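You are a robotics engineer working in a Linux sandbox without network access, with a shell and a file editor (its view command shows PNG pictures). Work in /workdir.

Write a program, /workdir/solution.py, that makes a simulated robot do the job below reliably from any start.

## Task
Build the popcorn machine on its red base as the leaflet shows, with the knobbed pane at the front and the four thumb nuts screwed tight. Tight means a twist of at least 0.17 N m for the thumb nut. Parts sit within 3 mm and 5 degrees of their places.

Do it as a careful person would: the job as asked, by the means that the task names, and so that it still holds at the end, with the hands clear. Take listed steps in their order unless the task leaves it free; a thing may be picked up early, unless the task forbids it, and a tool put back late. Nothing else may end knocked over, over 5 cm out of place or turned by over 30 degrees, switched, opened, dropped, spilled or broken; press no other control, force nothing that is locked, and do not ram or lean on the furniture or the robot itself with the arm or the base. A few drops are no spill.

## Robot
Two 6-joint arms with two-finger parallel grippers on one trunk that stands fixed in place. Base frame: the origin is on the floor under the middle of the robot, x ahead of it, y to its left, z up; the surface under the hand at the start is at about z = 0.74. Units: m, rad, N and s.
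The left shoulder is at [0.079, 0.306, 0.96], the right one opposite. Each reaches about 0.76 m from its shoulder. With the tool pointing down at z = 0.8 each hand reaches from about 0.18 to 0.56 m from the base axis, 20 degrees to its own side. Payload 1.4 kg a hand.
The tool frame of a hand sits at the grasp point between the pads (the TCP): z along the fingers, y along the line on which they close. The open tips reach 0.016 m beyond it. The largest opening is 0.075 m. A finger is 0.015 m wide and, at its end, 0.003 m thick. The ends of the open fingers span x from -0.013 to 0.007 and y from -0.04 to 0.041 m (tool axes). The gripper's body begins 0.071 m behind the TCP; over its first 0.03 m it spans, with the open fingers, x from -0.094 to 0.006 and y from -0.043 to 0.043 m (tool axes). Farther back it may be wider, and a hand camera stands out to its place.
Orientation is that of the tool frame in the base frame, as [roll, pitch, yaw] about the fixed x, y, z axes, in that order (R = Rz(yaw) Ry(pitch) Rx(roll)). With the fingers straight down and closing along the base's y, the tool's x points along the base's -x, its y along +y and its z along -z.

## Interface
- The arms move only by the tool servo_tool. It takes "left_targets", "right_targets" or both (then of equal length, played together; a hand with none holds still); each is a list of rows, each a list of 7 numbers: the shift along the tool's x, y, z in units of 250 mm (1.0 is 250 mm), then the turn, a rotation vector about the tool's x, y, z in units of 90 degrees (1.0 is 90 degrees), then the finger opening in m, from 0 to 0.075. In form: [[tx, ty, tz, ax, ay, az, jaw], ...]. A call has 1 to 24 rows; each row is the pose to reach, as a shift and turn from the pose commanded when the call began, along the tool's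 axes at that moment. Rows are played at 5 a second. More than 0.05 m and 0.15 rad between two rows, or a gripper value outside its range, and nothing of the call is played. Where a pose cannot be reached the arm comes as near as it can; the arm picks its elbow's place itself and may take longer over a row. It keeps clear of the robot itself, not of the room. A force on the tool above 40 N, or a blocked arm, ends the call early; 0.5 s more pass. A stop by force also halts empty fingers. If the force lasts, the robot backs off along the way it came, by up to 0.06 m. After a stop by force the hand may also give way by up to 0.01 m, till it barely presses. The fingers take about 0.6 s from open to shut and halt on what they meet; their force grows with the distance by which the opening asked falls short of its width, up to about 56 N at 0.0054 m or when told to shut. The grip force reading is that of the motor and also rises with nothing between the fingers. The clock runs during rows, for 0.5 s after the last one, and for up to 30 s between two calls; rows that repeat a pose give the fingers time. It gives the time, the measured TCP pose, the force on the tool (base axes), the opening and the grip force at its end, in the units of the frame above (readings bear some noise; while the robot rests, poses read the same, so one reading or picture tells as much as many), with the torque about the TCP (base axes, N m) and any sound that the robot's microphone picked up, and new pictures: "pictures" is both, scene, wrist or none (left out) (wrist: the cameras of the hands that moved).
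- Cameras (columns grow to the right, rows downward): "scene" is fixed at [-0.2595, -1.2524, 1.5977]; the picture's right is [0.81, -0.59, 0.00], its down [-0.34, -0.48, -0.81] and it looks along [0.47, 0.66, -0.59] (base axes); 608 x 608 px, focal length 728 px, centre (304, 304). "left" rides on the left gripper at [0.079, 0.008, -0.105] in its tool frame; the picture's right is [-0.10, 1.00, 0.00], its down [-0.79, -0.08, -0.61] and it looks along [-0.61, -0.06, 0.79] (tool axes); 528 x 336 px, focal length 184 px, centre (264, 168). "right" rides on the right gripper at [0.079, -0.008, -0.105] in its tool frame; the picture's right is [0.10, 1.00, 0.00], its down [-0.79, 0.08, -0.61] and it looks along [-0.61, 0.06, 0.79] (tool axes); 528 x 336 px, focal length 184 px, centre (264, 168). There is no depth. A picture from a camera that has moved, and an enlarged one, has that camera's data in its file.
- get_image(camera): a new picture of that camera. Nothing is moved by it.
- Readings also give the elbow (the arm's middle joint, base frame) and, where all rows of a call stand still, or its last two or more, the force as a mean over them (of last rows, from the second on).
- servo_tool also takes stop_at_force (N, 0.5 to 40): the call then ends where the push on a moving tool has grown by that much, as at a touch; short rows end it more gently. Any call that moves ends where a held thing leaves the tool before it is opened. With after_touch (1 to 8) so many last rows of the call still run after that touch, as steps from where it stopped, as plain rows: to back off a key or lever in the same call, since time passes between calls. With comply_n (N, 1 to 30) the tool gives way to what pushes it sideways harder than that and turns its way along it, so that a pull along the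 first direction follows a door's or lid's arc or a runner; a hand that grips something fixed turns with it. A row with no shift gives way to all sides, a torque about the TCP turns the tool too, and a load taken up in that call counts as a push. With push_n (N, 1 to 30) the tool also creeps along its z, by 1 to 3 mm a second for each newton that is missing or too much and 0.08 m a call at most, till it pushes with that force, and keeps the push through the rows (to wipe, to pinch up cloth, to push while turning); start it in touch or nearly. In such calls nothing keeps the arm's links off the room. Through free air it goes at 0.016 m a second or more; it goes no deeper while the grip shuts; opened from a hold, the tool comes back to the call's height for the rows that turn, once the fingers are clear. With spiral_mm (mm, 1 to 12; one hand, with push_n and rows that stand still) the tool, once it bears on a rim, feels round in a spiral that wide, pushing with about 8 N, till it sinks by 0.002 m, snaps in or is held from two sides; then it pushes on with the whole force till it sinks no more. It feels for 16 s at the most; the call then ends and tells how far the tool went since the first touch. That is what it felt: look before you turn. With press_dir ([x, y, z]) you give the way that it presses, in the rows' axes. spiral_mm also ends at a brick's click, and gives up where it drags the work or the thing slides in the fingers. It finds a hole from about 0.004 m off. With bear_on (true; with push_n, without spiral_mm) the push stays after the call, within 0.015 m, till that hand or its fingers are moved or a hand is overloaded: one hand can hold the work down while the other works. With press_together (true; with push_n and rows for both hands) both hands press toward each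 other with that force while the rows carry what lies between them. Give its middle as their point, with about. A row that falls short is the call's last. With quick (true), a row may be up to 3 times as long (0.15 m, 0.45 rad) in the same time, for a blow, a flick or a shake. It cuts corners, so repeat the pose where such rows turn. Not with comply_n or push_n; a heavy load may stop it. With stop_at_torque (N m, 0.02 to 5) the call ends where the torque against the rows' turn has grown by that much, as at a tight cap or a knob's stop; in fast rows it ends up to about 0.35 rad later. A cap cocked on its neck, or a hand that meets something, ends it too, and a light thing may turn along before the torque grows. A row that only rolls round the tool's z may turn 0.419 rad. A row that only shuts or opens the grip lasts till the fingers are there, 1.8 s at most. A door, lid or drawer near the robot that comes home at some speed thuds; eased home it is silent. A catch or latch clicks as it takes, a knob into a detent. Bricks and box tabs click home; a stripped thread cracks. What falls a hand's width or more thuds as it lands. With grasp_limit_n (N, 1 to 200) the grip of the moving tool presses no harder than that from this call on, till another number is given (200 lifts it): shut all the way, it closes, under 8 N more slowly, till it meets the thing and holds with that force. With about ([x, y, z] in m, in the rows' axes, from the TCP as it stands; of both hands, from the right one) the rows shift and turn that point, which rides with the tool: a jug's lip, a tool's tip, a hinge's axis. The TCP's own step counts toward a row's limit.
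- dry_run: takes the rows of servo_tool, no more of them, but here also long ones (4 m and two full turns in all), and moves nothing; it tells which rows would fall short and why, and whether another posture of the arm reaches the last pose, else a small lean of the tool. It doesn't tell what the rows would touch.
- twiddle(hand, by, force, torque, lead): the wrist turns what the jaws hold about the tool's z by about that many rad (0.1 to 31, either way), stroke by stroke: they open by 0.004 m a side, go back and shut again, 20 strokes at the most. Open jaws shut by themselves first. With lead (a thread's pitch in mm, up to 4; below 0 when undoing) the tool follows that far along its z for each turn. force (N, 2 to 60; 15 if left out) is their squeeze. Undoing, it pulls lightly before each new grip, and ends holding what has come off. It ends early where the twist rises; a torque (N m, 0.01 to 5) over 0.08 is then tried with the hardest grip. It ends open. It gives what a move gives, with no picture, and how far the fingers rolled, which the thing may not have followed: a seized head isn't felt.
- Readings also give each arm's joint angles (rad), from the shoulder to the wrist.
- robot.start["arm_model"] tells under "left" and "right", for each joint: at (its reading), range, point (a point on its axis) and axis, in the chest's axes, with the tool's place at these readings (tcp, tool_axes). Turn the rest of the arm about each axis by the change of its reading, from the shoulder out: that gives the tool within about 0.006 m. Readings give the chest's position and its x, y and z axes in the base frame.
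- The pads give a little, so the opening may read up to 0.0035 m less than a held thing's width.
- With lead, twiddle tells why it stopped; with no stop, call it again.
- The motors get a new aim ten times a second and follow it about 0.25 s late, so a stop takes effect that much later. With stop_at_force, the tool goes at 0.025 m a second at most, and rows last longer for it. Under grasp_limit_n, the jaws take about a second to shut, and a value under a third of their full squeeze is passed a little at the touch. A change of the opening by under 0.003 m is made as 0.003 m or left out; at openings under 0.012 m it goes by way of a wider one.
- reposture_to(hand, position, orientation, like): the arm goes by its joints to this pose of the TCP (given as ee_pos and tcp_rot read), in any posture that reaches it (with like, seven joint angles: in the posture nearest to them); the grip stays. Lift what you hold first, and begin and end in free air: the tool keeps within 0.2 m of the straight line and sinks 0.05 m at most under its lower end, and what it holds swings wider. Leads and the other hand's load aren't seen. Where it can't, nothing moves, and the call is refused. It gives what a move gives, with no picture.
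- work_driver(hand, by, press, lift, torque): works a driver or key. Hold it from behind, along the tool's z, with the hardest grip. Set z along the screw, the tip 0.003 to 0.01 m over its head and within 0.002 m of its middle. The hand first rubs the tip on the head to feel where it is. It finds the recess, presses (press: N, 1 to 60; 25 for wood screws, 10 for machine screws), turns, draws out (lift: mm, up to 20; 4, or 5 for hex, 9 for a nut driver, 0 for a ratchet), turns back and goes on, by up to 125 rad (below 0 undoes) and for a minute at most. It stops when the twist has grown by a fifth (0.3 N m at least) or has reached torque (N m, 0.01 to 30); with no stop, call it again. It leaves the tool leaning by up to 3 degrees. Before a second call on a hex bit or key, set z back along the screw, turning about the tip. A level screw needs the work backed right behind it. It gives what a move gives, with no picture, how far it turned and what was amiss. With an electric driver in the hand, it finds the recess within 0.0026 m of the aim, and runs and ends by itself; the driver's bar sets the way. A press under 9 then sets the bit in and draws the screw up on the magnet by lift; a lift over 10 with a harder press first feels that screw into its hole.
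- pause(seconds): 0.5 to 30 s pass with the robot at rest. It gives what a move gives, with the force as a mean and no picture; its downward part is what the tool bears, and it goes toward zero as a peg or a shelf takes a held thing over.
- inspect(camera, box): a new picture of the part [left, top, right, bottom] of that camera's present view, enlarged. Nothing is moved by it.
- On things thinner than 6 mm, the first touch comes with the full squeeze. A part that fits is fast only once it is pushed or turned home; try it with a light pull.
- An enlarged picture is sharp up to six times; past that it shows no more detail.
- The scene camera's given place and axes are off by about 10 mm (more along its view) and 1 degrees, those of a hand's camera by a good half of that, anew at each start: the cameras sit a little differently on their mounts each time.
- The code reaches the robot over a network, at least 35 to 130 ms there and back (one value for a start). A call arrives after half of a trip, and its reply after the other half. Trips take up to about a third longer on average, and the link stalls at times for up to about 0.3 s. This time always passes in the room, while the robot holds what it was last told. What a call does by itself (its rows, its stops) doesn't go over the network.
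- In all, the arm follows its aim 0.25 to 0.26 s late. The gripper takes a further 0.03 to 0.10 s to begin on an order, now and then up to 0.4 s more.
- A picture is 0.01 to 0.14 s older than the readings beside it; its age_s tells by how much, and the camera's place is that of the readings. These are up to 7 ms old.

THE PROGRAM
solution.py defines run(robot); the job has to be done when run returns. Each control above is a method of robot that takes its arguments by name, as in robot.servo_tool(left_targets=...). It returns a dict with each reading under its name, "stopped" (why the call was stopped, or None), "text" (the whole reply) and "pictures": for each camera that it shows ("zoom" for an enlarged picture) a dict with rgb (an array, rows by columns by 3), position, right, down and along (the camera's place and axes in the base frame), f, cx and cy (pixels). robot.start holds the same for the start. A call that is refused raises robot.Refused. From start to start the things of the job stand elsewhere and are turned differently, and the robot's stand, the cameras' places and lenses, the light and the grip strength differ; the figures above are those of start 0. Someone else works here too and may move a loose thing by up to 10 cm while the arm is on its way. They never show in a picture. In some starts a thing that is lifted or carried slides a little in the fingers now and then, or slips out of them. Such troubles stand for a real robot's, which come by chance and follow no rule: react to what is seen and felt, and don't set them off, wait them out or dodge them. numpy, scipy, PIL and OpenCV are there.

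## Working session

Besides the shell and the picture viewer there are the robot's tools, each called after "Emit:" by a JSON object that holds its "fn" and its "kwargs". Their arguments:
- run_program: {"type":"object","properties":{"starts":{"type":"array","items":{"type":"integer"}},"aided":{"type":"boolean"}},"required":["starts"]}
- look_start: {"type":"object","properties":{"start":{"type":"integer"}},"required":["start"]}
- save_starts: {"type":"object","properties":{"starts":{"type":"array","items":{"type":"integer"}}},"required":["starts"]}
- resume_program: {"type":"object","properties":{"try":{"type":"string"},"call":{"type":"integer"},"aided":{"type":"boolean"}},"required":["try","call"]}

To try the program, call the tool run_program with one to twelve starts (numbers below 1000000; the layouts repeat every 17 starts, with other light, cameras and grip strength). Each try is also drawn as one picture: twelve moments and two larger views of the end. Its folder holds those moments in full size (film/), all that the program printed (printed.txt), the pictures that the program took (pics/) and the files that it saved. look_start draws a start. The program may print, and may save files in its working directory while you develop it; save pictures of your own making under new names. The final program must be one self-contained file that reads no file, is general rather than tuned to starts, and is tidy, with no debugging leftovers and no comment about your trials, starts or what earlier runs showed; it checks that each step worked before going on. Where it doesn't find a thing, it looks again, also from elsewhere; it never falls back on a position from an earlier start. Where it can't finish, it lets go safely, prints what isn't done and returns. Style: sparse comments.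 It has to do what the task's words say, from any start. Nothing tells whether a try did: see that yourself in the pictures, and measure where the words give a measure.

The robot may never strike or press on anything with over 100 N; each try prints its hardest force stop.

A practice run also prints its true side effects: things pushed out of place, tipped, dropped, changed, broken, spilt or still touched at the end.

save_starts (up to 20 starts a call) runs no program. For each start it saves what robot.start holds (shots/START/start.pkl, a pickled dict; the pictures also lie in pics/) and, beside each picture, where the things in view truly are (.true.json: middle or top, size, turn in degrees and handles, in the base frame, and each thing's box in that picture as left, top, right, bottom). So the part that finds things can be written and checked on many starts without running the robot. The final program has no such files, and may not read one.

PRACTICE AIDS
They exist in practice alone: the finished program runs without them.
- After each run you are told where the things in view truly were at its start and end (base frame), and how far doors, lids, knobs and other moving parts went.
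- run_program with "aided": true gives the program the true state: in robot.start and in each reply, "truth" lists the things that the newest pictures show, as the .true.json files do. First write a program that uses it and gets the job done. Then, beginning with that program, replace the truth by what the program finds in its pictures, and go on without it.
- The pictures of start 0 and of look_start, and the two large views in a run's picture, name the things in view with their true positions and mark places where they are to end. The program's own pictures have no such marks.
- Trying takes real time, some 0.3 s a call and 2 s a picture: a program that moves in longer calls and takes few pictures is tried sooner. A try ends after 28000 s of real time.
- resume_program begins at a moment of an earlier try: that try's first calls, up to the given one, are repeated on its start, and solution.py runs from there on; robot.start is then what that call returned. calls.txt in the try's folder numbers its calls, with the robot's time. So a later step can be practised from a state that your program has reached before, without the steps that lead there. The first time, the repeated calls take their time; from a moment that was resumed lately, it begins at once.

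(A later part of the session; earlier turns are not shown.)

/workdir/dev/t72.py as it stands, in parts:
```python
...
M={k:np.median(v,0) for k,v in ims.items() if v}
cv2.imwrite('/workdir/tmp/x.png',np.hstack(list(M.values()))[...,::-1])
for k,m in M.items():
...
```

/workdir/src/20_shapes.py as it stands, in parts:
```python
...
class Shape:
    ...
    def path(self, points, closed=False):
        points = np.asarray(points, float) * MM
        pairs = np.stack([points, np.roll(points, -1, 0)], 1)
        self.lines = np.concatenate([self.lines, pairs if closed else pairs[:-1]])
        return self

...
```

Emit:
{"fn": "run_program", "kwargs": {"starts": [100,101,102,103,104,105,106,107,108,109,110,111], "aided": false}}

```text
start 100: the program ran to its end; ended at 2850 s after 1622 calls; force stops 0; side effects: none; picture: runs/037_start100/film.png
truly, at the start (base frame, m): popcorn machine base middle [0.467, -0.21, 0.792], turned -98.0 degrees; steel pan middle [0.313, -0.636, 0.75], turned -149.0 degrees; heater ring middle [0.289, -0.413, 0.751], turned 112.0 degrees; popping pot middle [0.569, -0.392, 0.764], turned -72.0 degrees; brass stirrer middle [0.312, -0.162, 0.757], turned -98.0 degrees; popping pot lid middle [0.427, -0.428, 0.755], turned -56.0 degrees; corner post middle [0.39, 0.155, 0.833], turned -90.0 degrees; corner post middle [0.45, 0.155, 0.833], turned -90.0 degrees; corner post middle [0.51, 0.155, 0.833], turned -90.0 degrees; corner post middle [0.57, 0.155, 0.833], turned -90.0 degrees; wide pane middle [0.58, 0.0, 0.809], turned -90.0 degrees; narrow pane middle [0.53, 0.0, 0.809], turned -90.0 degrees; narrow pane middle [0.48, 0.0, 0.809], turned -90.0 degrees; serving pane middle [0.424, 0.0, 0.809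], turned -90.0 degrees; machine roof middle [0.512, -0.616, 0.754], turned -92.0 degrees; popcorn sign middle [0.38, 0.0, 0.784], turned -90.0 degrees
truly, at the end (base frame, m): popcorn machine base middle [0.417, -0.368, 0.792], turned -147.0 degrees; steel pan middle [0.419, -0.369, 0.796], turned -147.0 degrees; popping pot middle [0.42, -0.37, 0.835], turned -103.0 degrees; brass stirrer middle [0.412, -0.375, 0.832], turned -147.0 degrees; popping pot lid middle [0.42, -0.371, 0.868], turned -86.0 degrees; corner post middle [0.521, -0.381, 0.849], turned -149.0 degrees; corner post middle [0.451, -0.272, 0.849], turned -149.0 degrees; corner post middle [0.387, -0.468, 0.849], turned -149.0 degrees; corner post middle [0.316, -0.359, 0.849], turned 122.0 degrees; wide pane middle [0.454, -0.425, 0.854], turned -147.0 degrees; narrow pane middle [0.352, -0.414, 0.854], turned 123.0 degrees; narrow pane middle [0.486, -0.326, 0.854], turned 123.0 degrees; serving pane middle [0.381, -0.31, 0.854], turned -147.0 degrees; machine roof middle [0.42, -0.37, 0.934], turned -147.0 degrees; popcorn sign middle [0.414, -0.362, 0.964], turned -147.0 degrees; kernel cup middle [0.44, -0.399, 0.931], turned -50.0 degrees
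The popcorn machine is built.

start 101: the program ran to its end; ended at 2203 s after 1591 calls; force stops 0; side effects: none; picture: runs/037_start101/film.png
truly, at the start (base frame, m): popcorn machine base middle [0.477, -0.03, 0.792], turned -90.0 degrees; steel pan middle [0.33, -0.478, 0.75], turned -21.0 degrees; heater ring middle [0.305, -0.109, 0.751], turned -96.0 degrees; popping pot middle [0.649, 0.01, 0.764], turned 24.0 degrees; brass stirrer middle [0.446, -0.325, 0.757], turned -82.0 degrees; popping pot lid middle [0.434, -0.218, 0.755], turned -84.0 degrees; corner post middle [0.39, 0.355, 0.833], turned -90.0 degrees; corner post middle [0.45, 0.355, 0.833], turned -90.0 degrees; corner post middle [0.51, 0.355, 0.833], turned -90.0 degrees; corner post middle [0.57, 0.355, 0.833], turned -90.0 degrees; wide pane middle [0.58, 0.2, 0.809], turned -90.0 degrees; narrow pane middle [0.53, 0.2, 0.809], turned -90.0 degrees; narrow pane middle [0.48, 0.2, 0.809], turned -90.0 degrees; serving pane middle [0.424, 0.2, 0.809], turned -90.0 degrees; machine roof middle [0.541, -0.481, 0.754], turned -13.0 degrees; popcorn sign middle [0.38, 0.2, 0.784], turned -90.0 degrees
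truly, at the end (base frame, m): popcorn machine base middle [0.33, -0.428, 0.792], turned -75.0 degrees; steel pan middle [0.332, -0.426, 0.796], turned 106.0 degrees; popping pot middle [0.332, -0.426, 0.835], turned 0.0 degrees; popping pot lid middle [0.332, -0.426, 0.868], turned -128.0 degrees; corner post middle [0.417, -0.487, 0.849], turned -164.0 degrees; corner post middle [0.292, -0.521, 0.849], turned 105.0 degrees; corner post middle [0.374, -0.333, 0.849], turned -165.0 degrees; corner post middle [0.249, -0.367, 0.849], turned -164.0 degrees; wide pane middle [0.58, 0.2, 0.809], turned -90.0 degrees; narrow pane middle [0.53, 0.2, 0.809], turned -90.0 degrees; narrow pane middle [0.455, 0.175, 0.826], turned -90.0 degrees; serving pane middle [0.423, 0.2, 0.809], turned -90.0 degrees; machine roof middle [0.447, -0.678, 0.754], turned -54.0 degrees; popcorn sign middle [0.38, 0.2, 0.784], turned -90.0 degrees; kernel cup middle [0.563, -0.299, 0.761], turned 164.0 degrees; thumb nut middle [0.316, 0.34, 0.748], turned 157.0 degrees
Setback: the narrow pane could not be held over its place
Setback: the narrow pane could not be held over its place
Setback: the narrow pane did not go in
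Setback: the narrow pane could not be held over its place
Setback: the right arm is held back
Setback: the right arm is held back
Setback: the narrow pane could not be held over its place
Setback: the narrow pane is not where it was
Setback: the narrow pane is not where it was
Setback: the narrow pane could not be held over its place
Setback: the narrow pane did not go in
Setback: the narrow pane could not be held over its place
Stopped: the narrow pane could not be held over its place
Setback: the right arm is held back
Setback: the right arm is held back
Not done: sign, knobbed pane, narrow pane, narrow pane, wide pane, roof, cup, nut, nut, nut, nut

start 102: the program ran to its end; ended at 2929 s after 1761 calls; force stops 0; side effects: none; picture: runs/037_start102/film.png
truly, at the start (base frame, m): popcorn machine base middle [0.471, -0.227, 0.792], turned -89.0 degrees; steel pan middle [0.291, -0.678, 0.75], turned 122.0 degrees; heater ring middle [0.269, -0.346, 0.751], turned -139.0 degrees; popping pot middle [0.661, -0.219, 0.764], turned -75.0 degrees; brass stirrer middle [0.539, -0.409, 0.757], turned -62.0 degrees; popping pot lid middle [0.398, -0.419, 0.755], turned -101.0 degrees; corner post middle [0.34, 0.155, 0.833], turned -90.0 degrees; corner post middle [0.4, 0.155, 0.833], turned -90.0 degrees; corner post middle [0.46, 0.155, 0.833], turned -90.0 degrees; corner post middle [0.52, 0.155, 0.833], turned -90.0 degrees; wide pane middle [0.53, 0.0, 0.809], turned -90.0 degrees; narrow pane middle [0.48, 0.0, 0.809], turned -90.0 degrees; narrow pane middle [0.43, 0.0, 0.809], turned -90.0 degrees; serving pane middle [0.374, 0.0, 0.809], turned -90.0 degrees; machine roof middle [0.492, -0.61, 0.754], turned -95.0 degrees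; popcorn sign middle [0.33, 0.0, 0.784], turned -90.0 degrees
truly, at the end (base frame, m): popcorn machine base middle [0.42, -0.348, 0.792], turned -143.0 degrees; steel pan middle [0.421, -0.349, 0.796], turned -143.0 degrees; heater ring middle [0.422, -0.35, 0.8], turned -116.0 degrees; popping pot middle [0.422, -0.35, 0.835], turned -120.0 degrees; popping pot lid middle [0.423, -0.351, 0.868], turned -123.0 degrees; corner post middle [0.524, -0.354, 0.849], turned -144.0 degrees; corner post middle [0.446, -0.25, 0.849], turned -144.0 degrees; corner post middle [0.396, -0.45, 0.849], turned -145.0 degrees; corner post middle [0.318, -0.347, 0.849], turned 126.0 degrees; wide pane middle [0.461, -0.401, 0.854], turned -143.0 degrees; narrow pane middle [0.358, -0.398, 0.854], turned 128.0 degrees; narrow pane middle [0.486, -0.302, 0.854], turned 127.0 degrees; serving pane middle [0.379, -0.293, 0.854], turned -143.0 degrees; machine roof middle [0.421, -0.351, 0.934], turned -143.0 degrees; popcorn sign middle [0.416, -0.343, 0.964], turned -143.0 degrees; kernel cup middle [0.444, -0.38, 0.931], turned 125.0 degrees
Setback: the nut missed its stud
The popcorn machine is built.

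start 103: the program ran to its end; ended at 2911 s after 1711 calls; force stops 0; side effects: none; picture: runs/037_start103/film.png
truly, at the start (base frame, m): popcorn machine base middle [0.485, -0.112, 0.792], turned 149.0 degrees; steel pan middle [0.335, -0.521, 0.75], turned 7.0 degrees; heater ring middle [0.303, -0.344, 0.751], turned -150.0 degrees; popping pot middle [0.589, -0.314, 0.764], turned -160.0 degrees; brass stirrer middle [0.299, -0.143, 0.757], turned -88.0 degrees; popping pot lid middle [0.442, -0.314, 0.755], turned -61.0 degrees; corner post middle [0.39, 0.255, 0.833], turned -90.0 degrees; corner post middle [0.45, 0.255, 0.833], turned -90.0 degrees; corner post middle [0.51, 0.255, 0.833], turned -90.0 degrees; corner post middle [0.57, 0.255, 0.833], turned -90.0 degrees; wide pane middle [0.58, 0.1, 0.809], turned -90.0 degrees; narrow pane middle [0.53, 0.1, 0.809], turned -90.0 degrees; narrow pane middle [0.48, 0.1, 0.809], turned -90.0 degrees; serving pane middle [0.424, 0.1, 0.809], turned -90.0 degrees; machine roof middle [0.552, -0.49, 0.754], turned -174.0 degrees; popcorn sign middle [0.38, 0.1, 0.784], turned -90.0 degrees
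truly, at the end (base frame, m): popcorn machine base middle [0.399, -0.147, 0.792], turned 160.0 degrees; steel pan middle [0.399, -0.15, 0.796], turned -21.0 degrees; heater ring middle [0.399, -0.149, 0.8], turned -108.0 degrees; popping pot middle [0.398, -0.151, 0.835], turned -131.0 degrees; brass stirrer middle [0.401, -0.158, 0.832], turned -77.0 degrees; popping pot lid middle [0.397, -0.151, 0.868], turned -22.0 degrees; corner post middle [0.496, -0.117, 0.849], turned 158.0 degrees; corner post middle [0.451, -0.238, 0.849], turned 159.0 degrees; corner post middle [0.301, -0.183, 0.849], turned 158.0 degrees; wide pane middle [0.376, -0.211, 0.854], turned 160.0 degrees; narrow pane middle [0.324, -0.122, 0.854], turned -110.0 degrees; narrow pane middle [0.473, -0.177, 0.854], turned -110.0 degrees; serving pane middle [0.424, -0.083, 0.854], turned 160.0 degrees; machine roof middle [0.4, -0.15, 0.934], turned 160.0 degrees; popcorn sign middle [0.402, -0.141, 0.964], turned 160.0 degrees; kernel cup middle [0.389, -0.184, 0.931], turned -121.0 degrees
Setback: the nut is not where it was
The popcorn machine is built.

start 104: the program ran to its end; ended at 2659 s after 1501 calls; force stops 0; side effects: none; picture: runs/037_start104/film.png
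truly, at the start (base frame, m): popcorn machine base middle [0.422, -0.211, 0.792], turned -91.0 degrees; steel pan middle [0.286, -0.591, 0.75], turned -84.0 degrees; heater ring middle [0.267, -0.468, 0.751], turned -114.0 degrees; popping pot middle [0.552, -0.384, 0.764], turned -71.0 degrees; brass stirrer middle [0.255, -0.311, 0.757], turned -132.0 degrees; popping pot lid middle [0.401, -0.384, 0.755], turned -96.0 degrees; corner post middle [0.34, 0.155, 0.833], turned -90.0 degrees; corner post middle [0.4, 0.155, 0.833], turned -90.0 degrees; corner post middle [0.46, 0.155, 0.833], turned -90.0 degrees; corner post middle [0.52, 0.155, 0.833], turned -90.0 degrees; wide pane middle [0.53, 0.0, 0.809], turned -90.0 degrees; narrow pane middle [0.48, 0.0, 0.809], turned -90.0 degrees; narrow pane middle [0.43, 0.0, 0.809], turned -90.0 degrees; serving pane middle [0.374, 0.0, 0.809], turned -90.0 degrees; machine roof middle [0.491, -0.642, 0.754], turned 146.0 degrees; popcorn sign middle [0.33, 0.0, 0.784], turned -90.0 degrees
truly, at the end (base frame, m): popcorn machine base middle [0.396, -0.317, 0.792], turned -137.0 degrees; steel pan middle [0.398, -0.318, 0.796], turned 43.0 degrees; popping pot middle [0.397, -0.32, 0.835], turned -94.0 degrees; popping pot lid middle [0.397, -0.321, 0.868], turned -113.0 degrees; corner post middle [0.501, -0.312, 0.849], turned 132.0 degrees; corner post middle [0.412, -0.217, 0.849], turned -138.0 degrees; corner post middle [0.384, -0.421, 0.849], turned -139.0 degrees; corner post middle [0.295, -0.327, 0.849], turned 132.0 degrees; wide pane middle [0.442, -0.367, 0.854], turned -137.0 degrees; narrow pane middle [0.34, -0.374, 0.854], turned 134.0 degrees; narrow pane middle [0.456, -0.264, 0.854],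 turned 133.0 degrees; serving pane middle [0.349, -0.268, 0.854], turned -137.0 degrees; machine roof middle [0.398, -0.32, 0.934], turned -136.0 degrees; popcorn sign middle [0.391, -0.312, 0.964], turned -136.0 degrees; kernel cup middle [0.422, -0.345, 0.931], turned -52.0 degrees; thumb nut middle [0.384, -0.421, 0.936], turned -47.0 degrees
The popcorn machine is built.

start 105: the program ran to its end; ended at 2970 s after 1580 calls; force stops 0; side effects: none; picture: runs/037_start105/film.png
truly, at the start (base frame, m): popcorn machine base middle [0.391, -0.186, 0.792], turned -86.0 degrees; steel pan middle [0.285, -0.609, 0.75], turned -4.0 degrees; heater ring middle [0.268, -0.445, 0.751], turned -123.0 degrees; popping pot middle [0.573, -0.282, 0.764], turned -110.0 degrees; brass stirrer middle [0.234, -0.349, 0.757], turned 13.0 degrees; popping pot lid middle [0.375, -0.355, 0.755], turned -90.0 degrees; corner post middle [0.34, 0.205, 0.833], turned -90.0 degrees; corner post middle [0.4, 0.205, 0.833], turned -90.0 degrees; corner post middle [0.46, 0.205, 0.833], turned -90.0 degrees; corner post middle [0.52, 0.205, 0.833], turned -90.0 degrees; wide pane middle [0.53, 0.05, 0.809], turned -90.0 degrees; narrow pane middle [0.48, 0.05, 0.809], turned -90.0 degrees; narrow pane middle [0.43, 0.05, 0.809], turned -90.0 degrees; serving pane middle [0.374, 0.05, 0.809], turned -90.0 degrees; machine roof middle [0.502, -0.547, 0.754], turned 65.0 degrees; popcorn sign middle [0.33, 0.05, 0.784], turned -90.0 degrees
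truly, at the end (base frame, m): popcorn machine base middle [0.398, -0.307, 0.792], turned -135.0 degrees; steel pan middle [0.4, -0.308, 0.796], turned 45.0 degrees; popping pot middle [0.4, -0.309, 0.835], turned -147.0 degrees; popping pot lid middle [0.4, -0.31, 0.868], turned -104.0 degrees; corner post middle [0.503, -0.299, 0.849], turned -136.0 degrees; corner post middle [0.411, -0.206, 0.849], turned -137.0 degrees; corner post middle [0.389, -0.411, 0.849], turned 133.0 degrees; corner post middle [0.298, -0.319, 0.849], turned 134.0 degrees; wide pane middle [0.446, -0.355, 0.854], turned -135.0 degrees; narrow pane middle [0.344, -0.365, 0.854], turned 135.0 degrees; narrow pane middle [0.457, -0.253, 0.854], turned 135.0 degrees; serving pane middle [0.35, -0.258, 0.854], turned -135.0 degrees; machine roof middle [0.399, -0.309, 0.934], turned -135.0 degrees; popcorn sign middle [0.392, -0.302, 0.964], turned -135.0 degrees; kernel cup middle [0.425, -0.333, 0.931], turned -15.0 degrees; thumb nut middle [0.389, -0.411, 0.936], turned 22.0 degrees
Setback: the nut is not where it was
The popcorn machine is built.

start 106: the program ran to its end; ended at 2920 s after 1742 calls; force stops 0; side effects: none; picture: runs/037_start106/film.png
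truly, at the start (base frame, m): popcorn machine base middle [0.503, -0.163, 0.792], turned -96.0 degrees; steel pan middle [0.323, -0.629, 0.75], turned -106.0 degrees; heater ring middle [0.371, -0.458, 0.751], turned 147.0 degrees; popping pot middle [0.591, -0.363, 0.764], turned 174.0 degrees; brass stirrer middle [0.31, -0.366, 0.757], turned -7.0 degrees; popping pot lid middle [0.448, -0.352, 0.755], turned -86.0 degrees; corner post middle [0.39, 0.205, 0.833], turned -90.0 degrees; corner post middle [0.45, 0.205, 0.833], turned -90.0 degrees; corner post middle [0.51, 0.205, 0.833], turned -90.0 degrees; corner post middle [0.57, 0.205, 0.833], turned -90.0 degrees; wide pane middle [0.58, 0.05, 0.809], turned -90.0 degrees; narrow pane middle [0.53, 0.05, 0.809], turned -90.0 degrees; narrow pane middle [0.48, 0.05, 0.809], turned -90.0 degrees; serving pane middle [0.424, 0.05, 0.809], turned -90.0 degrees; machine roof middle [0.512, -0.578, 0.754], turned 88.0 degrees; popcorn sign middle [0.38, 0.05, 0.784], turned -90.0 degrees
truly, at the end (base frame, m): popcorn machine base middle [0.383, -0.233, 0.792], turned -120.0 degrees; steel pan middle [0.385, -0.234, 0.796], turned 60.0 degrees; heater ring middle [0.386, -0.235, 0.8], turned 177.0 degrees; popping pot middle [0.385, -0.234, 0.835], turned 166.0 degrees; popping pot lid middle [0.384, -0.235, 0.868], turned -72.0 degrees; corner post middle [0.482, -0.198, 0.849], turned -122.0 degrees; corner post middle [0.37, -0.133, 0.849], turned -122.0 degrees; corner post middle [0.402, -0.336, 0.849], turned 148.0 degrees; corner post middle [0.29, -0.271, 0.849], turned 148.0 degrees; wide pane middle [0.442, -0.267, 0.854], turned -120.0 degrees; narrow pane middle [0.346, -0.303, 0.854],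 turned 150.0 degrees; narrow pane middle [0.426, -0.166, 0.854], turned 150.0 degrees; serving pane middle [0.325, -0.198, 0.854], turned -120.0 degrees; machine roof middle [0.386, -0.234, 0.934], turned -120.0 degrees; popcorn sign middle [0.378, -0.229, 0.964], turned -120.0 degrees; kernel cup middle [0.419, -0.252, 0.931], turned 81.0 degrees
Setback: the pan is not where it was
Setback: the knobbed pane did not go in
The popcorn machine is built.

start 107: the program ran to its end; ended at 3316 s after 1844 calls; force stops 0; side effects: none; picture: runs/037_start107/film.png
truly, at the start (base frame, m): popcorn machine base middle [0.529, -0.129, 0.792], turned -83.0 degrees; steel pan middle [0.342, -0.491, 0.75], turned -92.0 degrees; heater ring middle [0.318, -0.335, 0.751], turned 104.0 degrees; popping pot middle [0.635, -0.299, 0.764], turned -178.0 degrees; brass stirrer middle [0.285, -0.148, 0.757], turned -4.0 degrees; popping pot lid middle [0.468, -0.312, 0.755], turned -93.0 degrees; corner post middle [0.39, 0.255, 0.833], turned -90.0 degrees; corner post middle [0.45, 0.255, 0.833], turned -90.0 degrees; corner post middle [0.51, 0.255, 0.833], turned -90.0 degrees; corner post middle [0.57, 0.255, 0.833], turned -90.0 degrees; wide pane middle [0.58, 0.1, 0.809], turned -90.0 degrees; narrow pane middle [0.53, 0.1, 0.809], turned -90.0 degrees; narrow pane middle [0.48, 0.1, 0.809], turned -90.0 degrees; serving pane middle [0.424, 0.1, 0.809], turned -90.0 degrees; machine roof middle [0.562, -0.518, 0.754], turned -64.0 degrees; popcorn sign middle [0.38, 0.1, 0.784], turned -90.0 degrees
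truly, at the end (base frame, m): popcorn machine base middle [0.415, -0.19, 0.792], turned -119.0 degrees; steel pan middle [0.417, -0.191, 0.796], turned -119.0 degrees; popping pot middle [0.417, -0.191, 0.835], turned 170.0 degrees; brass stirrer middle [0.413, -0.199, 0.832], turned -117.0 degrees; popping pot lid middle [0.416, -0.191, 0.868], turned -103.0 degrees; corner post middle [0.513, -0.153, 0.849], turned -120.0 degrees; corner post middle [0.435, -0.293, 0.849], turned 150.0 degrees; corner post middle [0.321, -0.23, 0.849], turned 149.0 degrees; wide pane middle [0.474, -0.223, 0.854], turned -119.0 degrees; narrow pane middle [0.379, -0.261, 0.854], turned 151.0 degrees; narrow pane middle [0.456, -0.121, 0.854], turned 151.0 degrees; serving pane middle [0.355, -0.157, 0.854], turned -119.0 degrees; machine roof middle [0.418, -0.191, 0.934], turned -119.0 degrees; popcorn sign middle [0.41, -0.186, 0.964], turned -119.0 degrees; kernel cup middle [0.451, -0.209, 0.931], turned -107.0 degrees; thumb nut middle [0.321, -0.23, 0.936], turned 16.0 degrees
Setback: the stirrer is not where it was
The popcorn machine is built.

start 108: the program ran to its end; ended at 3314 s after 1853 calls; force stops 0; side effects: none; picture: runs/037_start108/film.png
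truly, at the start (base frame, m): popcorn machine base middle [0.515, -0.104, 0.792], turned -92.0 degrees; steel pan middle [0.324, -0.539, 0.75], turned -106.0 degrees; heater ring middle [0.292, -0.371, 0.751], turned -111.0 degrees; popping pot middle [0.547, -0.319, 0.764], turned 93.0 degrees; brass stirrer middle [0.297, -0.248, 0.757], turned -103.0 degrees; popping pot lid middle [0.427, -0.282, 0.755], turned -74.0 degrees; corner post middle [0.39, 0.255, 0.833], turned -90.0 degrees; corner post middle [0.45, 0.255, 0.833], turned -90.0 degrees; corner post middle [0.51, 0.255, 0.833], turned -90.0 degrees; corner post middle [0.57, 0.255, 0.833], turned -90.0 degrees; wide pane middle [0.58, 0.1, 0.809], turned -90.0 degrees; narrow pane middle [0.53, 0.1, 0.809], turned -90.0 degrees; narrow pane middle [0.48, 0.1, 0.809], turned -90.0 degrees; serving pane middle [0.424, 0.1, 0.809], turned -90.0 degrees; machine roof middle [0.547, -0.558, 0.754], turned -57.0 degrees; popcorn sign middle [0.38, 0.1, 0.784], turned -90.0 degrees
truly, at the end (base frame, m): popcorn machine base middle [0.384, -0.389, 0.792], turned -151.0 degrees; steel pan middle [0.385, -0.391, 0.796], turned 29.0 degrees; popping pot middle [0.386, -0.393, 0.835], turned 62.0 degrees; brass stirrer middle [0.378, -0.397, 0.832], turned -148.0 degrees; popping pot lid middle [0.386, -0.393, 0.868], turned -105.0 degrees; corner post middle [0.487, -0.41, 0.849], turned -152.0 degrees; corner post middle [0.424, -0.296, 0.849], turned -152.0 degrees; corner post middle [0.347, -0.487, 0.849], turned 118.0 degrees; corner post middle [0.283, -0.374, 0.849], turned 118.0 degrees; wide pane middle [0.417, -0.448, 0.854], turned -151.0 degrees; narrow pane middle [0.315, -0.43, 0.854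], turned 119.0 degrees; narrow pane middle [0.455, -0.354, 0.854], turned 119.0 degrees; serving pane middle [0.351, -0.33, 0.854], turned -151.0 degrees; machine roof middle [0.384, -0.391, 0.934], turned -151.0 degrees; popcorn sign middle [0.38, -0.382, 0.964], turned -151.0 degrees; kernel cup middle [0.399, -0.422, 0.931], turned 13.0 degrees
Setback: the roof did not go in
The popcorn machine is built.

start 109: the program ran to its end; ended at 3284 s after 1831 calls; force stops 0; side effects: none; picture: runs/037_start109/film.png
truly, at the start (base frame, m): popcorn machine base middle [0.574, -0.171, 0.792], turned -108.0 degrees; steel pan middle [0.383, -0.592, 0.75], turned 5.0 degrees; heater ring middle [0.351, -0.47, 0.751], turned -53.0 degrees; popping pot middle [0.685, -0.371, 0.764], turned -122.0 degrees; brass stirrer middle [0.353, -0.232, 0.757], turned 79.0 degrees; popping pot lid middle [0.488, -0.381, 0.755], turned -95.0 degrees; corner post middle [0.44, 0.205, 0.833], turned -90.0 degrees; corner post middle [0.5, 0.205, 0.833], turned -90.0 degrees; corner post middle [0.56, 0.205, 0.833], turned -90.0 degrees; corner post middle [0.62, 0.205, 0.833], turned -90.0 degrees; wide pane middle [0.63, 0.05, 0.809], turned -90.0 degrees; narrow pane middle [0.58, 0.05, 0.809], turned -90.0 degrees; narrow pane middle [0.53, 0.05, 0.809], turned -90.0 degrees; serving pane middle [0.474, 0.05, 0.809], turned -90.0 degrees; machine roof middle [0.618, -0.587, 0.754], turned 108.0 degrees; popcorn sign middle [0.43, 0.05, 0.784], turned -90.0 degrees
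truly, at the end (base frame, m): popcorn machine base middle [0.408, -0.431, 0.792], turned -61.0 degrees; steel pan middle [0.411, -0.429, 0.796], turned 118.0 degrees; popping pot middle [0.411, -0.429, 0.835], turned -62.0 degrees; popping pot lid middle [0.41, -0.428, 0.868], turned -38.0 degrees; corner post middle [0.506, -0.469, 0.849], turned 117.0 degrees; corner post middle [0.392, -0.531, 0.849], turned 118.0 degrees; corner post middle [0.43, -0.328, 0.849], turned -153.0 degrees; corner post middle [0.316, -0.391, 0.849], turned 117.0 degrees; wide pane middle [0.468, -0.399, 0.854], turned 119.0 degrees; narrow pane middle [0.373, -0.359, 0.854], turned -151.0 degrees; narrow pane middle [0.45, -0.5, 0.854], turned -151.0 degrees; serving pane middle [0.349, -0.464, 0.854], turned -61.0 degrees; machine roof middle [0.411, -0.43, 0.934], turned -61.0 degrees; popcorn sign middle [0.402, -0.434, 0.964], turned -61.0 degrees; kernel cup middle [0.441, -0.411, 0.931], turned 69.0 degrees; thumb nut middle [0.316, -0.391, 0.936], turned -166.0 degrees
Setback: the right arm is held back
The popcorn machine is built.

start 110: the program ran to its end; ended at 2894 s after 1647 calls; force stops 0; side effects: none; picture: runs/037_start110/film.png
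truly, at the start (base frame, m): popcorn machine base middle [0.461, -0.157, 0.792], turned -95.0 degrees; steel pan middle [0.316, -0.551, 0.75], turned 26.0 degrees; heater ring middle [0.293, -0.421, 0.751], turned -131.0 degrees; popping pot middle [0.621, -0.37, 0.764], turned -101.0 degrees; brass stirrer middle [0.297, -0.337, 0.757], turned 87.0 degrees; popping pot lid middle [0.46, -0.372, 0.755], turned -64.0 degrees; corner post middle [0.39, 0.205, 0.833], turned -90.0 degrees; corner post middle [0.45, 0.205, 0.833], turned -90.0 degrees; corner post middle [0.51, 0.205, 0.833], turned -90.0 degrees; corner post middle [0.57, 0.205, 0.833], turned -90.0 degrees; wide pane middle [0.58, 0.05, 0.809], turned -90.0 degrees; narrow pane middle [0.53, 0.05, 0.809], turned -90.0 degrees; narrow pane middle [0.48, 0.05, 0.809], turned -90.0 degrees; serving pane middle [0.424, 0.05, 0.809], turned -90.0 degrees; machine roof middle [0.521, -0.605, 0.754], turned 77.0 degrees; popcorn sign middle [0.38, 0.05, 0.784], turned -90.0 degrees
truly, at the end (base frame, m): popcorn machine base middle [0.381, -0.391, 0.792], turned -149.0 degrees; steel pan middle [0.382, -0.394, 0.796], turned 31.0 degrees; popping pot middle [0.383, -0.395, 0.835], turned -136.0 degrees; popping pot lid middle [0.383, -0.396, 0.868], turned -81.0 degrees; corner post middle [0.485, -0.408, 0.849], turned -150.0 degrees; corner post middle [0.418, -0.297, 0.849], turned -150.0 degrees; corner post middle [0.348, -0.491, 0.849], turned 119.0 degrees; corner post middle [0.281, -0.38, 0.849], turned 119.0 degrees; wide pane middle [0.416, -0.45, 0.854], turned -149.0 degrees; narrow pane middle [0.314, -0.436, 0.854], turned 121.0 degrees; narrow pane middle [0.451, -0.353, 0.854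], turned 121.0 degrees; serving pane middle [0.347, -0.333, 0.854], turned -149.0 degrees; machine roof middle [0.383, -0.395, 0.934], turned -149.0 degrees; popcorn sign middle [0.377, -0.386, 0.964], turned -149.0 degrees; kernel cup middle [0.4, -0.425, 0.931], turned 19.0 degrees; thumb nut middle [0.281, -0.38, 0.936], turned -24.0 degrees
Setback: the right arm is held back
Setback: the right arm was stopped on its way
The popcorn machine is built.

start 111: the program ran to its end; ended at 851 s after 686 calls; force stops 0; side effects: none; picture: runs/037_start111/film.png
truly, at the start (base frame, m): popcorn machine base middle [0.46, -0.162, 0.792], turned -87.0 degrees; steel pan middle [0.33, -0.543, 0.75], turned -21.0 degrees; heater ring middle [0.284, -0.401, 0.751], turned -80.0 degrees; popping pot middle [0.651, -0.191, 0.764], turned 141.0 degrees; brass stirrer middle [0.307, -0.312, 0.757], turned 45.0 degrees; popping pot lid middle [0.425, -0.346, 0.755], turned -90.0 degrees; corner post middle [0.39, 0.205, 0.833], turned -90.0 degrees; corner post middle [0.45, 0.205, 0.833], turned -90.0 degrees; corner post middle [0.51, 0.205, 0.833], turned -90.0 degrees; corner post middle [0.57, 0.205, 0.833], turned -90.0 degrees; wide pane middle [0.58, 0.05, 0.809], turned -90.0 degrees; narrow pane middle [0.53, 0.05, 0.809], turned -90.0 degrees; narrow pane middle [0.48, 0.05, 0.809], turned -90.0 degrees; serving pane middle [0.424, 0.05, 0.809], turned -90.0 degrees; machine roof middle [0.556, -0.542, 0.754], turned -69.0 degrees; popcorn sign middle [0.38, 0.05, 0.784], turned -90.0 degrees
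truly, at the end (base frame, m): popcorn machine base middle [0.46, -0.162, 0.792], turned -87.0 degrees; steel pan middle [0.462, -0.161, 0.796], turned 93.0 degrees; heater ring middle [0.306, -0.348, 0.756], turned -147.0 degrees; popping pot middle [0.651, -0.191, 0.764], turned 141.0 degrees; brass stirrer middle [0.291, -0.309, 0.757], turned 29.0 degrees; popping pot lid middle [0.442, -0.344, 0.755], turned -89.0 degrees; corner post middle [0.39, 0.205, 0.833], turned -90.0 degrees; corner post middle [0.45, 0.205, 0.833], turned -90.0 degrees; corner post middle [0.51, 0.205, 0.833], turned -90.0 degrees; corner post middle [0.57, 0.205, 0.833], turned -90.0 degrees; wide pane middle [0.58, 0.05, 0.809], turned -90.0 degrees; narrow pane middle [0.53, 0.05, 0.809], turned -90.0 degrees; narrow pane middle [0.48, 0.05, 0.809], turned -90.0 degrees; serving pane middle [0.424, 0.05, 0.809], turned -90.0 degrees; machine roof middle [0.556, -0.542, 0.754], turned -69.0 degrees; popcorn sign middle [0.38, 0.05, 0.784], turned -90.0 degrees
Setback: the pan does not sit right
Setback: the heater is not where it was
Setback: the heater was not found again
Setback: the heater is not where it was
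Setback: the heater was not found again
Setback: the heater was not found again
Setback: the heater was not found again
Setback: the heater could not be brought within reach
Setback: the heater could not be brought within reach
Setback: the heater could not be brought within reach
Setback: the heater could not be brought within reach
Setback: the heater could not be brought within reach
Setback: the heater could not be brought within reach
Stopped: the heater could not be brought within reach
Not done: sign, knobbed pane, narrow pane, narrow pane, wide pane, post, post, post, post, roof, lid, pot, heater, cup, stirrer, nut, nut, nut, nut
```

```bash
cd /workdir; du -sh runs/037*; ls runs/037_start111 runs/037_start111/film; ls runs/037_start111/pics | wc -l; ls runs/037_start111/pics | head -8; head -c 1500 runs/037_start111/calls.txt
```

```text
122M	runs/037_start100
150M	runs/037_start101
143M	runs/037_start102
128M	runs/037_start103
106M	runs/037_start104
115M	runs/037_start105
135M	runs/037_start106
136M	runs/037_start107
146M	runs/037_start108
143M	runs/037_start109
124M	runs/037_start110
69M	runs/037_start111
runs/037_start111:
calls.txt
film
film.png
pics
printed.txt
solution.py

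runs/037_start111/film:
00_0s.png
01_26s.png
02_65s.png
03_91s.png
04_119s.png
05_199s.png
06_251s.png
07_358s.png
08_447s.png
09_559s.png
10_772s.png
11_851s.png
552
000_left.json
000_left.png
000_right.json
000_right.png
000_scene.json
000_scene.png
008_zoom.json
008_zoom.png
1 0.8 s reposture_to
2 3.6 s servo_tool
3 4.4 s reposture_to
4 7.4 s servo_tool
5 8.2 s reposture_to
6 11.2 s servo_tool
7 11.4 s inspect
8 11.4 s inspect
9 12.3 s reposture_to
10 14.1 s servo_tool
11 14.2 s inspect
12 14.2 s inspect
13 15.1 s reposture_to
14 17.5 s servo_tool
15 17.6 s inspect
16 17.6 s inspect
17 18.5 s reposture_to
18 20.3 s servo_tool
19 20.4 s inspect
20 20.4 s inspect
21 21.3 s reposture_to
22 23.7 s servo_tool
23 23.7 s inspect
24 26.1 s servo_tool
25 26.2 s inspect
26 30.3 s servo_tool
27 31.1 s reposture_to
28 33.1 s servo_tool
29 33.2 s inspect
30 33.3 s inspect
31 34.1 s reposture_to
32 35.9 s servo_tool
33 36.0 s inspect
34 36.1 s inspect
35 36.9 s reposture_to
36 39.1 s servo_tool
37 39.2 s inspect
38 39.3 s inspect
39 40.1 s reposture_to
40 41.9 s servo_tool
41 42.0 s inspect
42 42.0 s inspect
43 42.9 s reposture_to
44 45.1 s servo_tool
45 45.1 s inspect
46 45.2 s inspect
47 46.1 s reposture_to
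48 47.9 s servo_tool
49 48.0 s inspect
50 48.0 s inspect
51 48.9 s reposture_to
52 51.3 s servo_tool
53 51.4 s inspect
54 53.8 s servo_tool
55 53.8 s inspect
56 57.5 s servo_tool
57 60.1 s reposture_to
58 64.7 s servo_tool
59 64.8 s inspect
60 65.6 s reposture_to
61 68.0 s servo_tool
62 68.2 s inspect
63 69.0 s reposture_to
64 70.6 s servo_tool
65 70.7 s inspect
66 71.5 s reposture_to
67 73.3 s servo_tool
68 73.3 s inspect
69 74.2 s reposture_to
70 76.6 s servo_tool
71 76.7 s inspect
72 77.5 s reposture_to
73 79.1 s servo_tool
74 79.2 s inspect
75 80.0 s 
```

View /workdir/runs/037_start111/film.png

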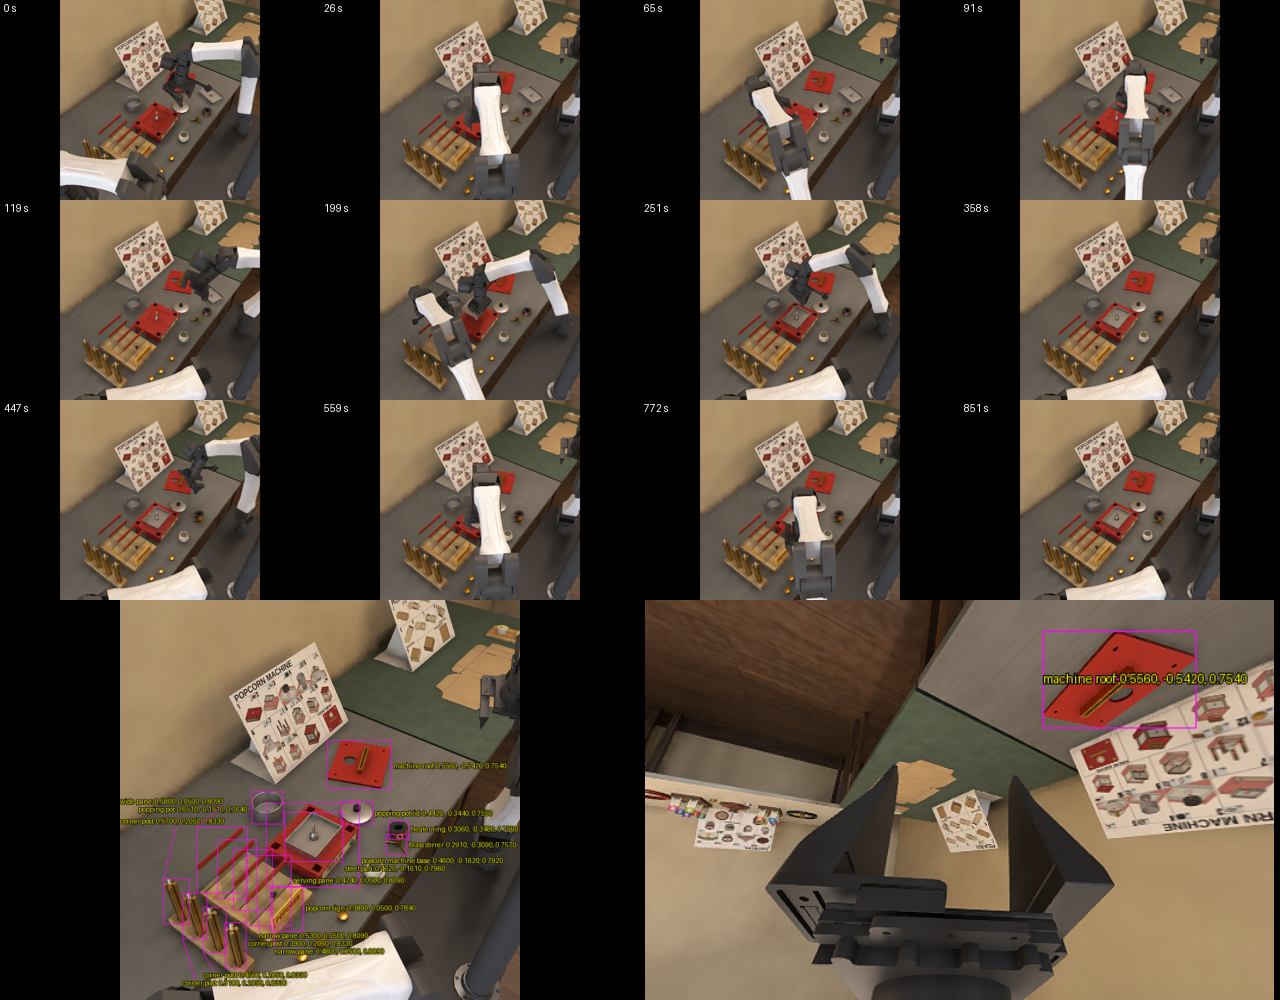

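```bash
cd /workdir && cat > dev/p.py <<'E'
# montage of a run's pictures: python dev/p.py RUN from to [step] [cols]
import sys,glob,cv2,numpy as np,os
run,a,b=sys.argv[1],int(sys.argv[2]),int(sys.argv[3]);step=int(sys.argv[4]) if len(sys.argv)>4 else 1;cols=int(sys.argv[5]) if len(sys.argv)>5 else 4
t={int(l.split()[0]):l.split()[1] for l in open('/workdir/runs/%s/calls.txt'%run)}
fs=sorted((int(os.path.basename(f).split('_')[0]),f) for f in glob.glob('/workdir/runs/%s/pics/*.png'%run))
fs=[x for x in fs if a<=x[0]<=b][::step];W=1560//cols;H=W*336//528;ims=[]
for k,f in fs:
    im=cv2.resize(cv2.imread(f),(W,H),interpolation=cv2.INTER_AREA);cv2.putText(im,'%d %ss'%(k,t.get(k-1,'')),(3,16),0,.55,(0,255,255),2);ims.append(im)
ims+=[0*ims[0]]*(-len(ims)%cols)
cv2.imwrite('/workdir/tmp/x.png',np.vstack([np.hstack(ims[i:i+cols]) for i in range(0,len(ims),cols)]));print(len(fs))
E
sed -n 120,230p runs/037_start111/calls.txt | awk '{printf "%s:%s:%s ",$1,$2,substr($4,1,4)}'; python dev/p.py 037_start111 125 215 1 6
```

```text
120:137.2:serv 121:168.0:repo 122:170.8:serv 123:171.6:repo 124:172.6:serv 125:172.7:insp 126:173.9:serv 127:175.3:serv 128:175.4:insp 129:177.2:serv 130:179.2:serv 131:180.8:serv 132:181.8:serv 133:181.9:insp 134:187.7:serv 135:188.9:serv 136:191.4:repo 137:196.8:serv 138:198.8:serv 139:198.9:insp 140:199.9:repo 141:201.4:serv 142:201.4:insp 143:201.6:insp 144:202.2:insp 145:202.3:insp 146:204.1:serv 147:204.2:insp 148:204.2:insp 149:204.8:insp 150:204.9:insp 151:207.0:serv 152:210.2:serv 153:213.4:serv 154:216.6:serv 155:218.0:serv 156:219.4:serv 157:219.5:insp 158:219.6:insp 159:220.2:insp 160:220.3:insp 161:221.7:repo 162:227.1:serv 163:229.3:serv 164:231.4:serv 165:232.9:repo 166:238.3:serv 167:238.4:insp 168:238.5:insp 169:239.0:insp 170:239.1:insp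 171:241.0:repo 172:245.8:serv 173:246.6:repo 174:250.4:serv 175:251.2:repo 176:252.2:serv 177:252.3:insp 178:254.1:serv 179:254.2:insp 180:255.7:serv 181:257.7:serv 182:259.9:serv 183:260.9:serv 184:261.0:insp 185:262.5:serv 186:264.2:repo 187:269.9:serv 188:270.7:serv 189:270.7:insp 190:271.8:repo 191:273.0:serv 192:274.0:serv 193:274.1:insp 194:274.1:insp 195:274.8:insp 196:274.9:insp 197:277.0:serv 198:277.1:insp 199:277.2:insp 200:277.8:insp 201:277.9:insp 202:280.0:serv 203:280.1:insp 204:280.2:insp 205:280.8:insp 206:280.9:insp 207:283.5:serv 208:286.7:serv 209:289.9:serv 210:293.5:serv 211:294.9:serv 212:296.3:serv 213:296.4:insp 214:296.5:insp 215:297.2:insp 216:297.3:insp 217:298.7:repo 218:304.1:serv 219:304.9:serv 220:308.4:serv 221:309.2:repo 222:310.2:serv 223:310.3:insp 224:311.6:serv 225:313.0:serv 226:313.1:insp 227:315.0:serv 228:317.0:serv 229:318.6:serv 230:318.7:insp 27
```

View /workdir/tmp/x.png

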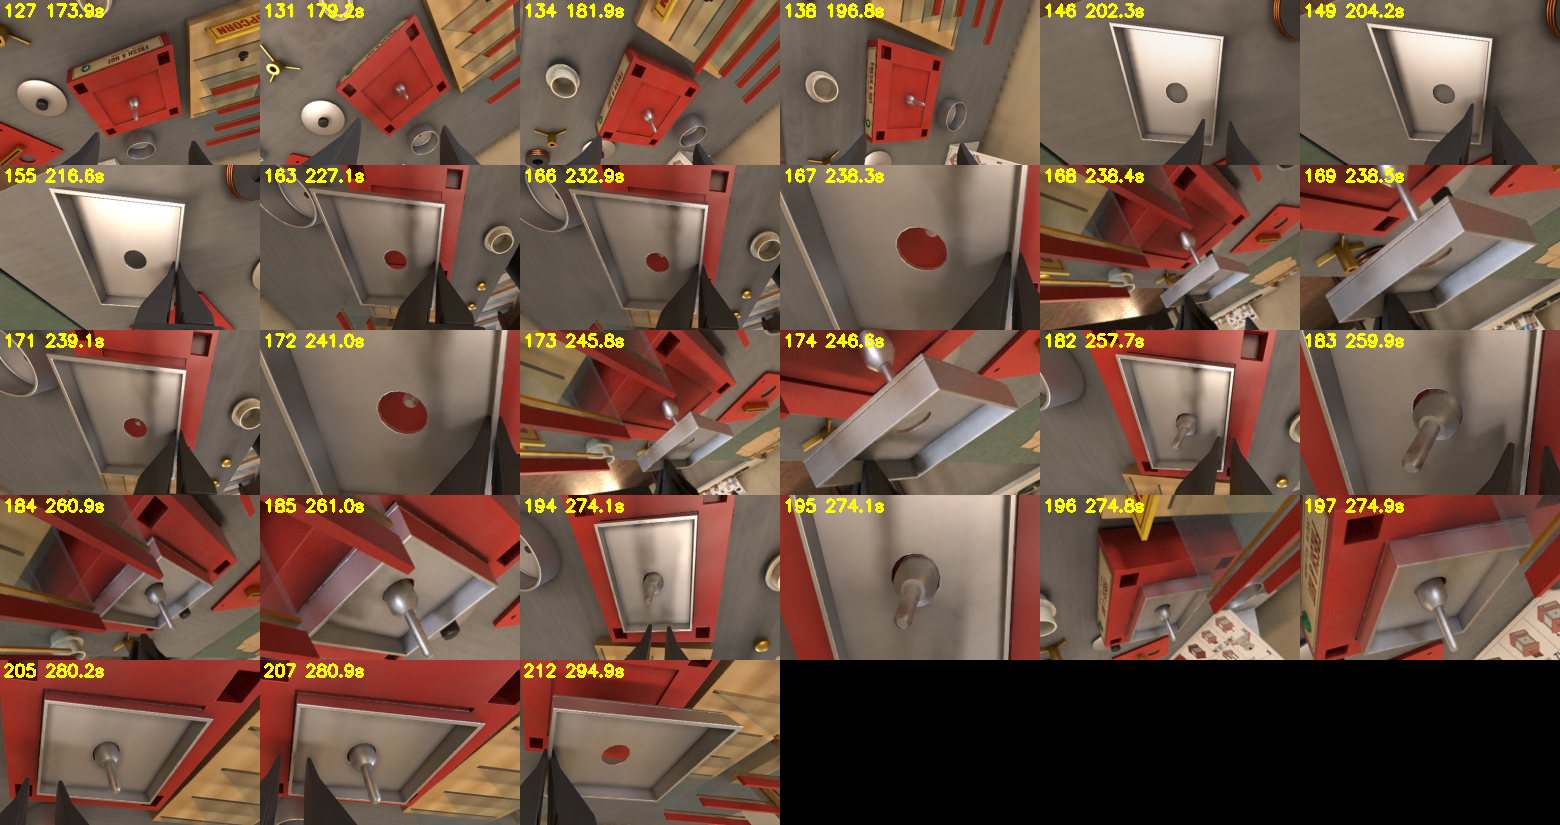

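```bash
cd /workdir && sed -n 221,300p runs/037_start111/calls.txt | awk '{printf "%s:%s:%s ",$1,$2,substr($4,1,4)}'; python dev/p.py 037_start111 243 300 1 5; cat runs/037_start111/pics/249_zoom.json 2>/dev/null | head -c 600
```

```text
221:309.2:repo 222:310.2:serv 223:310.3:insp 224:311.6:serv 225:313.0:serv 226:313.1:insp 227:315.0:serv 228:317.0:serv 229:318.6:serv 230:318.7:insp 231:322.0:serv 232:322.9:repo 233:324.3:serv 234:325.7:serv 235:328.5:serv 236:329.4:repo 237:334.0:serv 238:334.1:insp 239:334.2:insp 240:335.3:repo 241:339.9:serv 242:340.9:repo 243:346.3:serv 244:348.7:serv 245:348.7:insp 246:348.8:insp 247:350.0:repo 248:355.4:serv 249:357.8:serv 250:359.0:repo 251:361.0:serv 252:361.1:insp 253:361.2:insp 254:362.0:repo 255:363.8:serv 256:363.9:insp 257:364.0:insp 258:364.8:repo 259:367.0:serv 260:367.1:insp 261:367.2:insp 262:368.0:repo 263:369.8:serv 264:369.9:insp 265:370.0:insp 266:370.8:repo 267:373.0:serv 268:373.1:insp 269:373.2:insp 270:374.0:repo 271:375.8:serv 272:375.9:insp 273:376.0:insp 274:376.8:repo 275:380.4:serv 276:381.2:repo 277:384.2:serv 278:384.3:insp 279:384.4:insp 280:385.2:repo 281:387.0:serv 282:387.1:insp 283:387.2:insp 284:388.1:repo 285:390.4:serv 286:390.5:insp 287:390.6:insp 288:391.4:repo 289:393.2:serv 290:393.3:insp 291:393.4:insp 292:394.3:repo 293:398.2:serv 294:400.4:repo 295:402.6:serv 296:402.7:insp 297:402.8:insp 298:403.6:repo 299:405.4:serv 300:405.5:insp 19
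```

View /workdir/tmp/x.png

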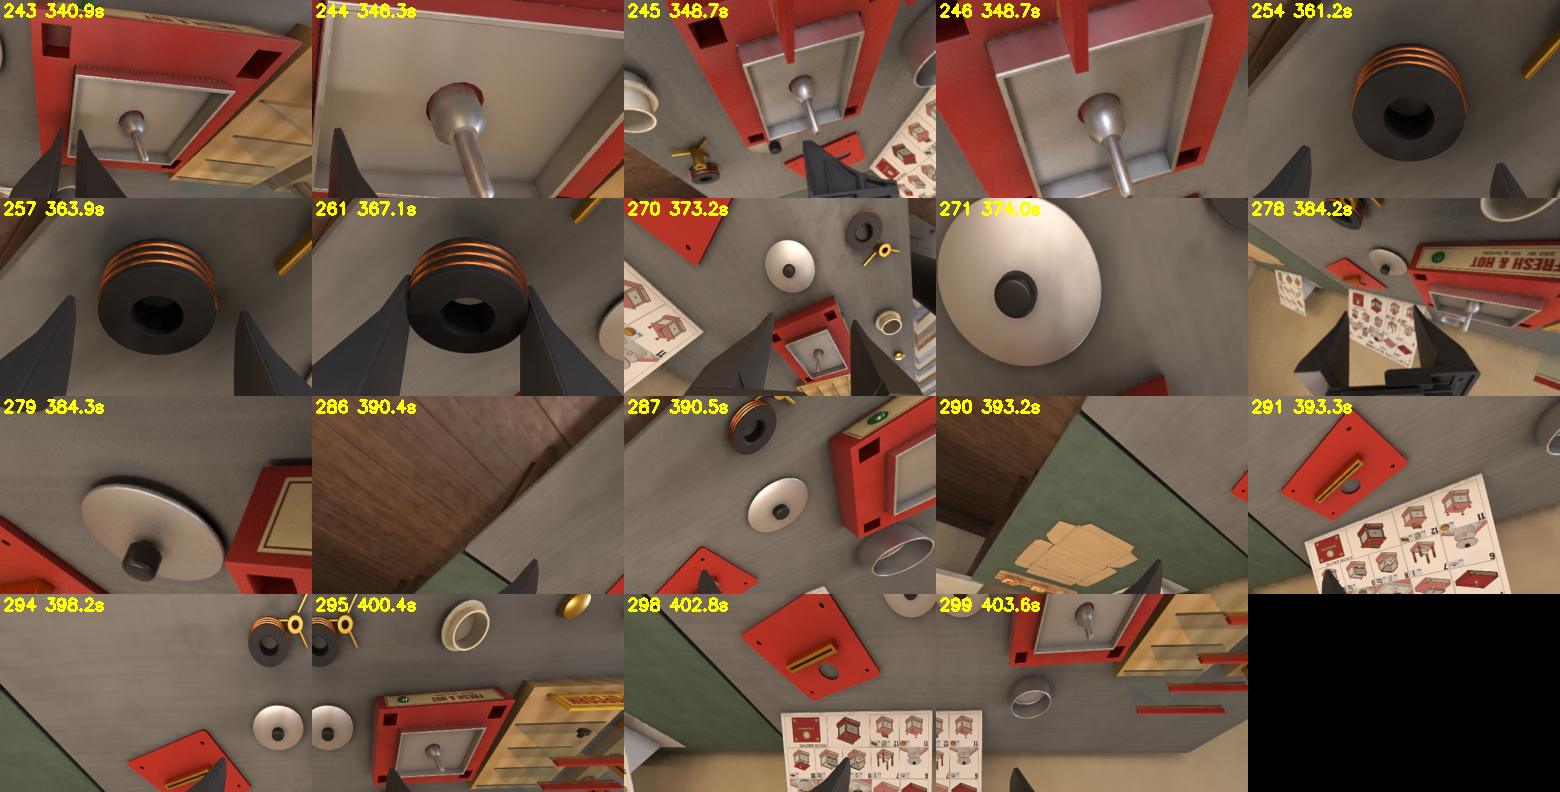

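```bash
cd /workdir && python dev/p.py 037_start111 300 700 6 6; tail -30 runs/037_start111/calls.txt | awk '{printf "%s:%s:%s ",$1,$2,substr($4,1,4)}'; ls runs/037_start111/pics | tail -4; cat runs/037_start111/pics/270_zoom.json
```

```text
27
657:807.6:insp 658:807.8:insp 659:808.6:repo 660:810.4:serv 661:810.5:insp 662:810.6:insp 663:811.4:repo 664:813.9:serv 665:813.9:insp 666:814.0:insp 667:814.8:repo 668:816.6:serv 669:816.7:insp 670:816.8:insp 671:817.7:repo 672:821.5:serv 673:824.3:repo 674:829.3:serv 675:829.4:insp 676:829.4:insp 677:830.6:repo 678:835.6:serv 679:836.6:repo 680:842.0:serv 681:843.0:serv 682:843.1:insp 683:843.2:insp 684:844.4:repo 685:849.8:serv 686:850.8:serv 731_zoom.json
731_zoom.png
732_zoom.json
732_zoom.png
{"position": [0.3859, -0.3945, 1.0515], "right": [-0.9293, 0.3593, 0.0853], "down": [0.3422, 0.7512, 0.5644], "along": [0.1388, 0.5537, -0.821], "f": 257.4, "cx": 325.4, "cy": 235.4, "age_s": 0.137}
```

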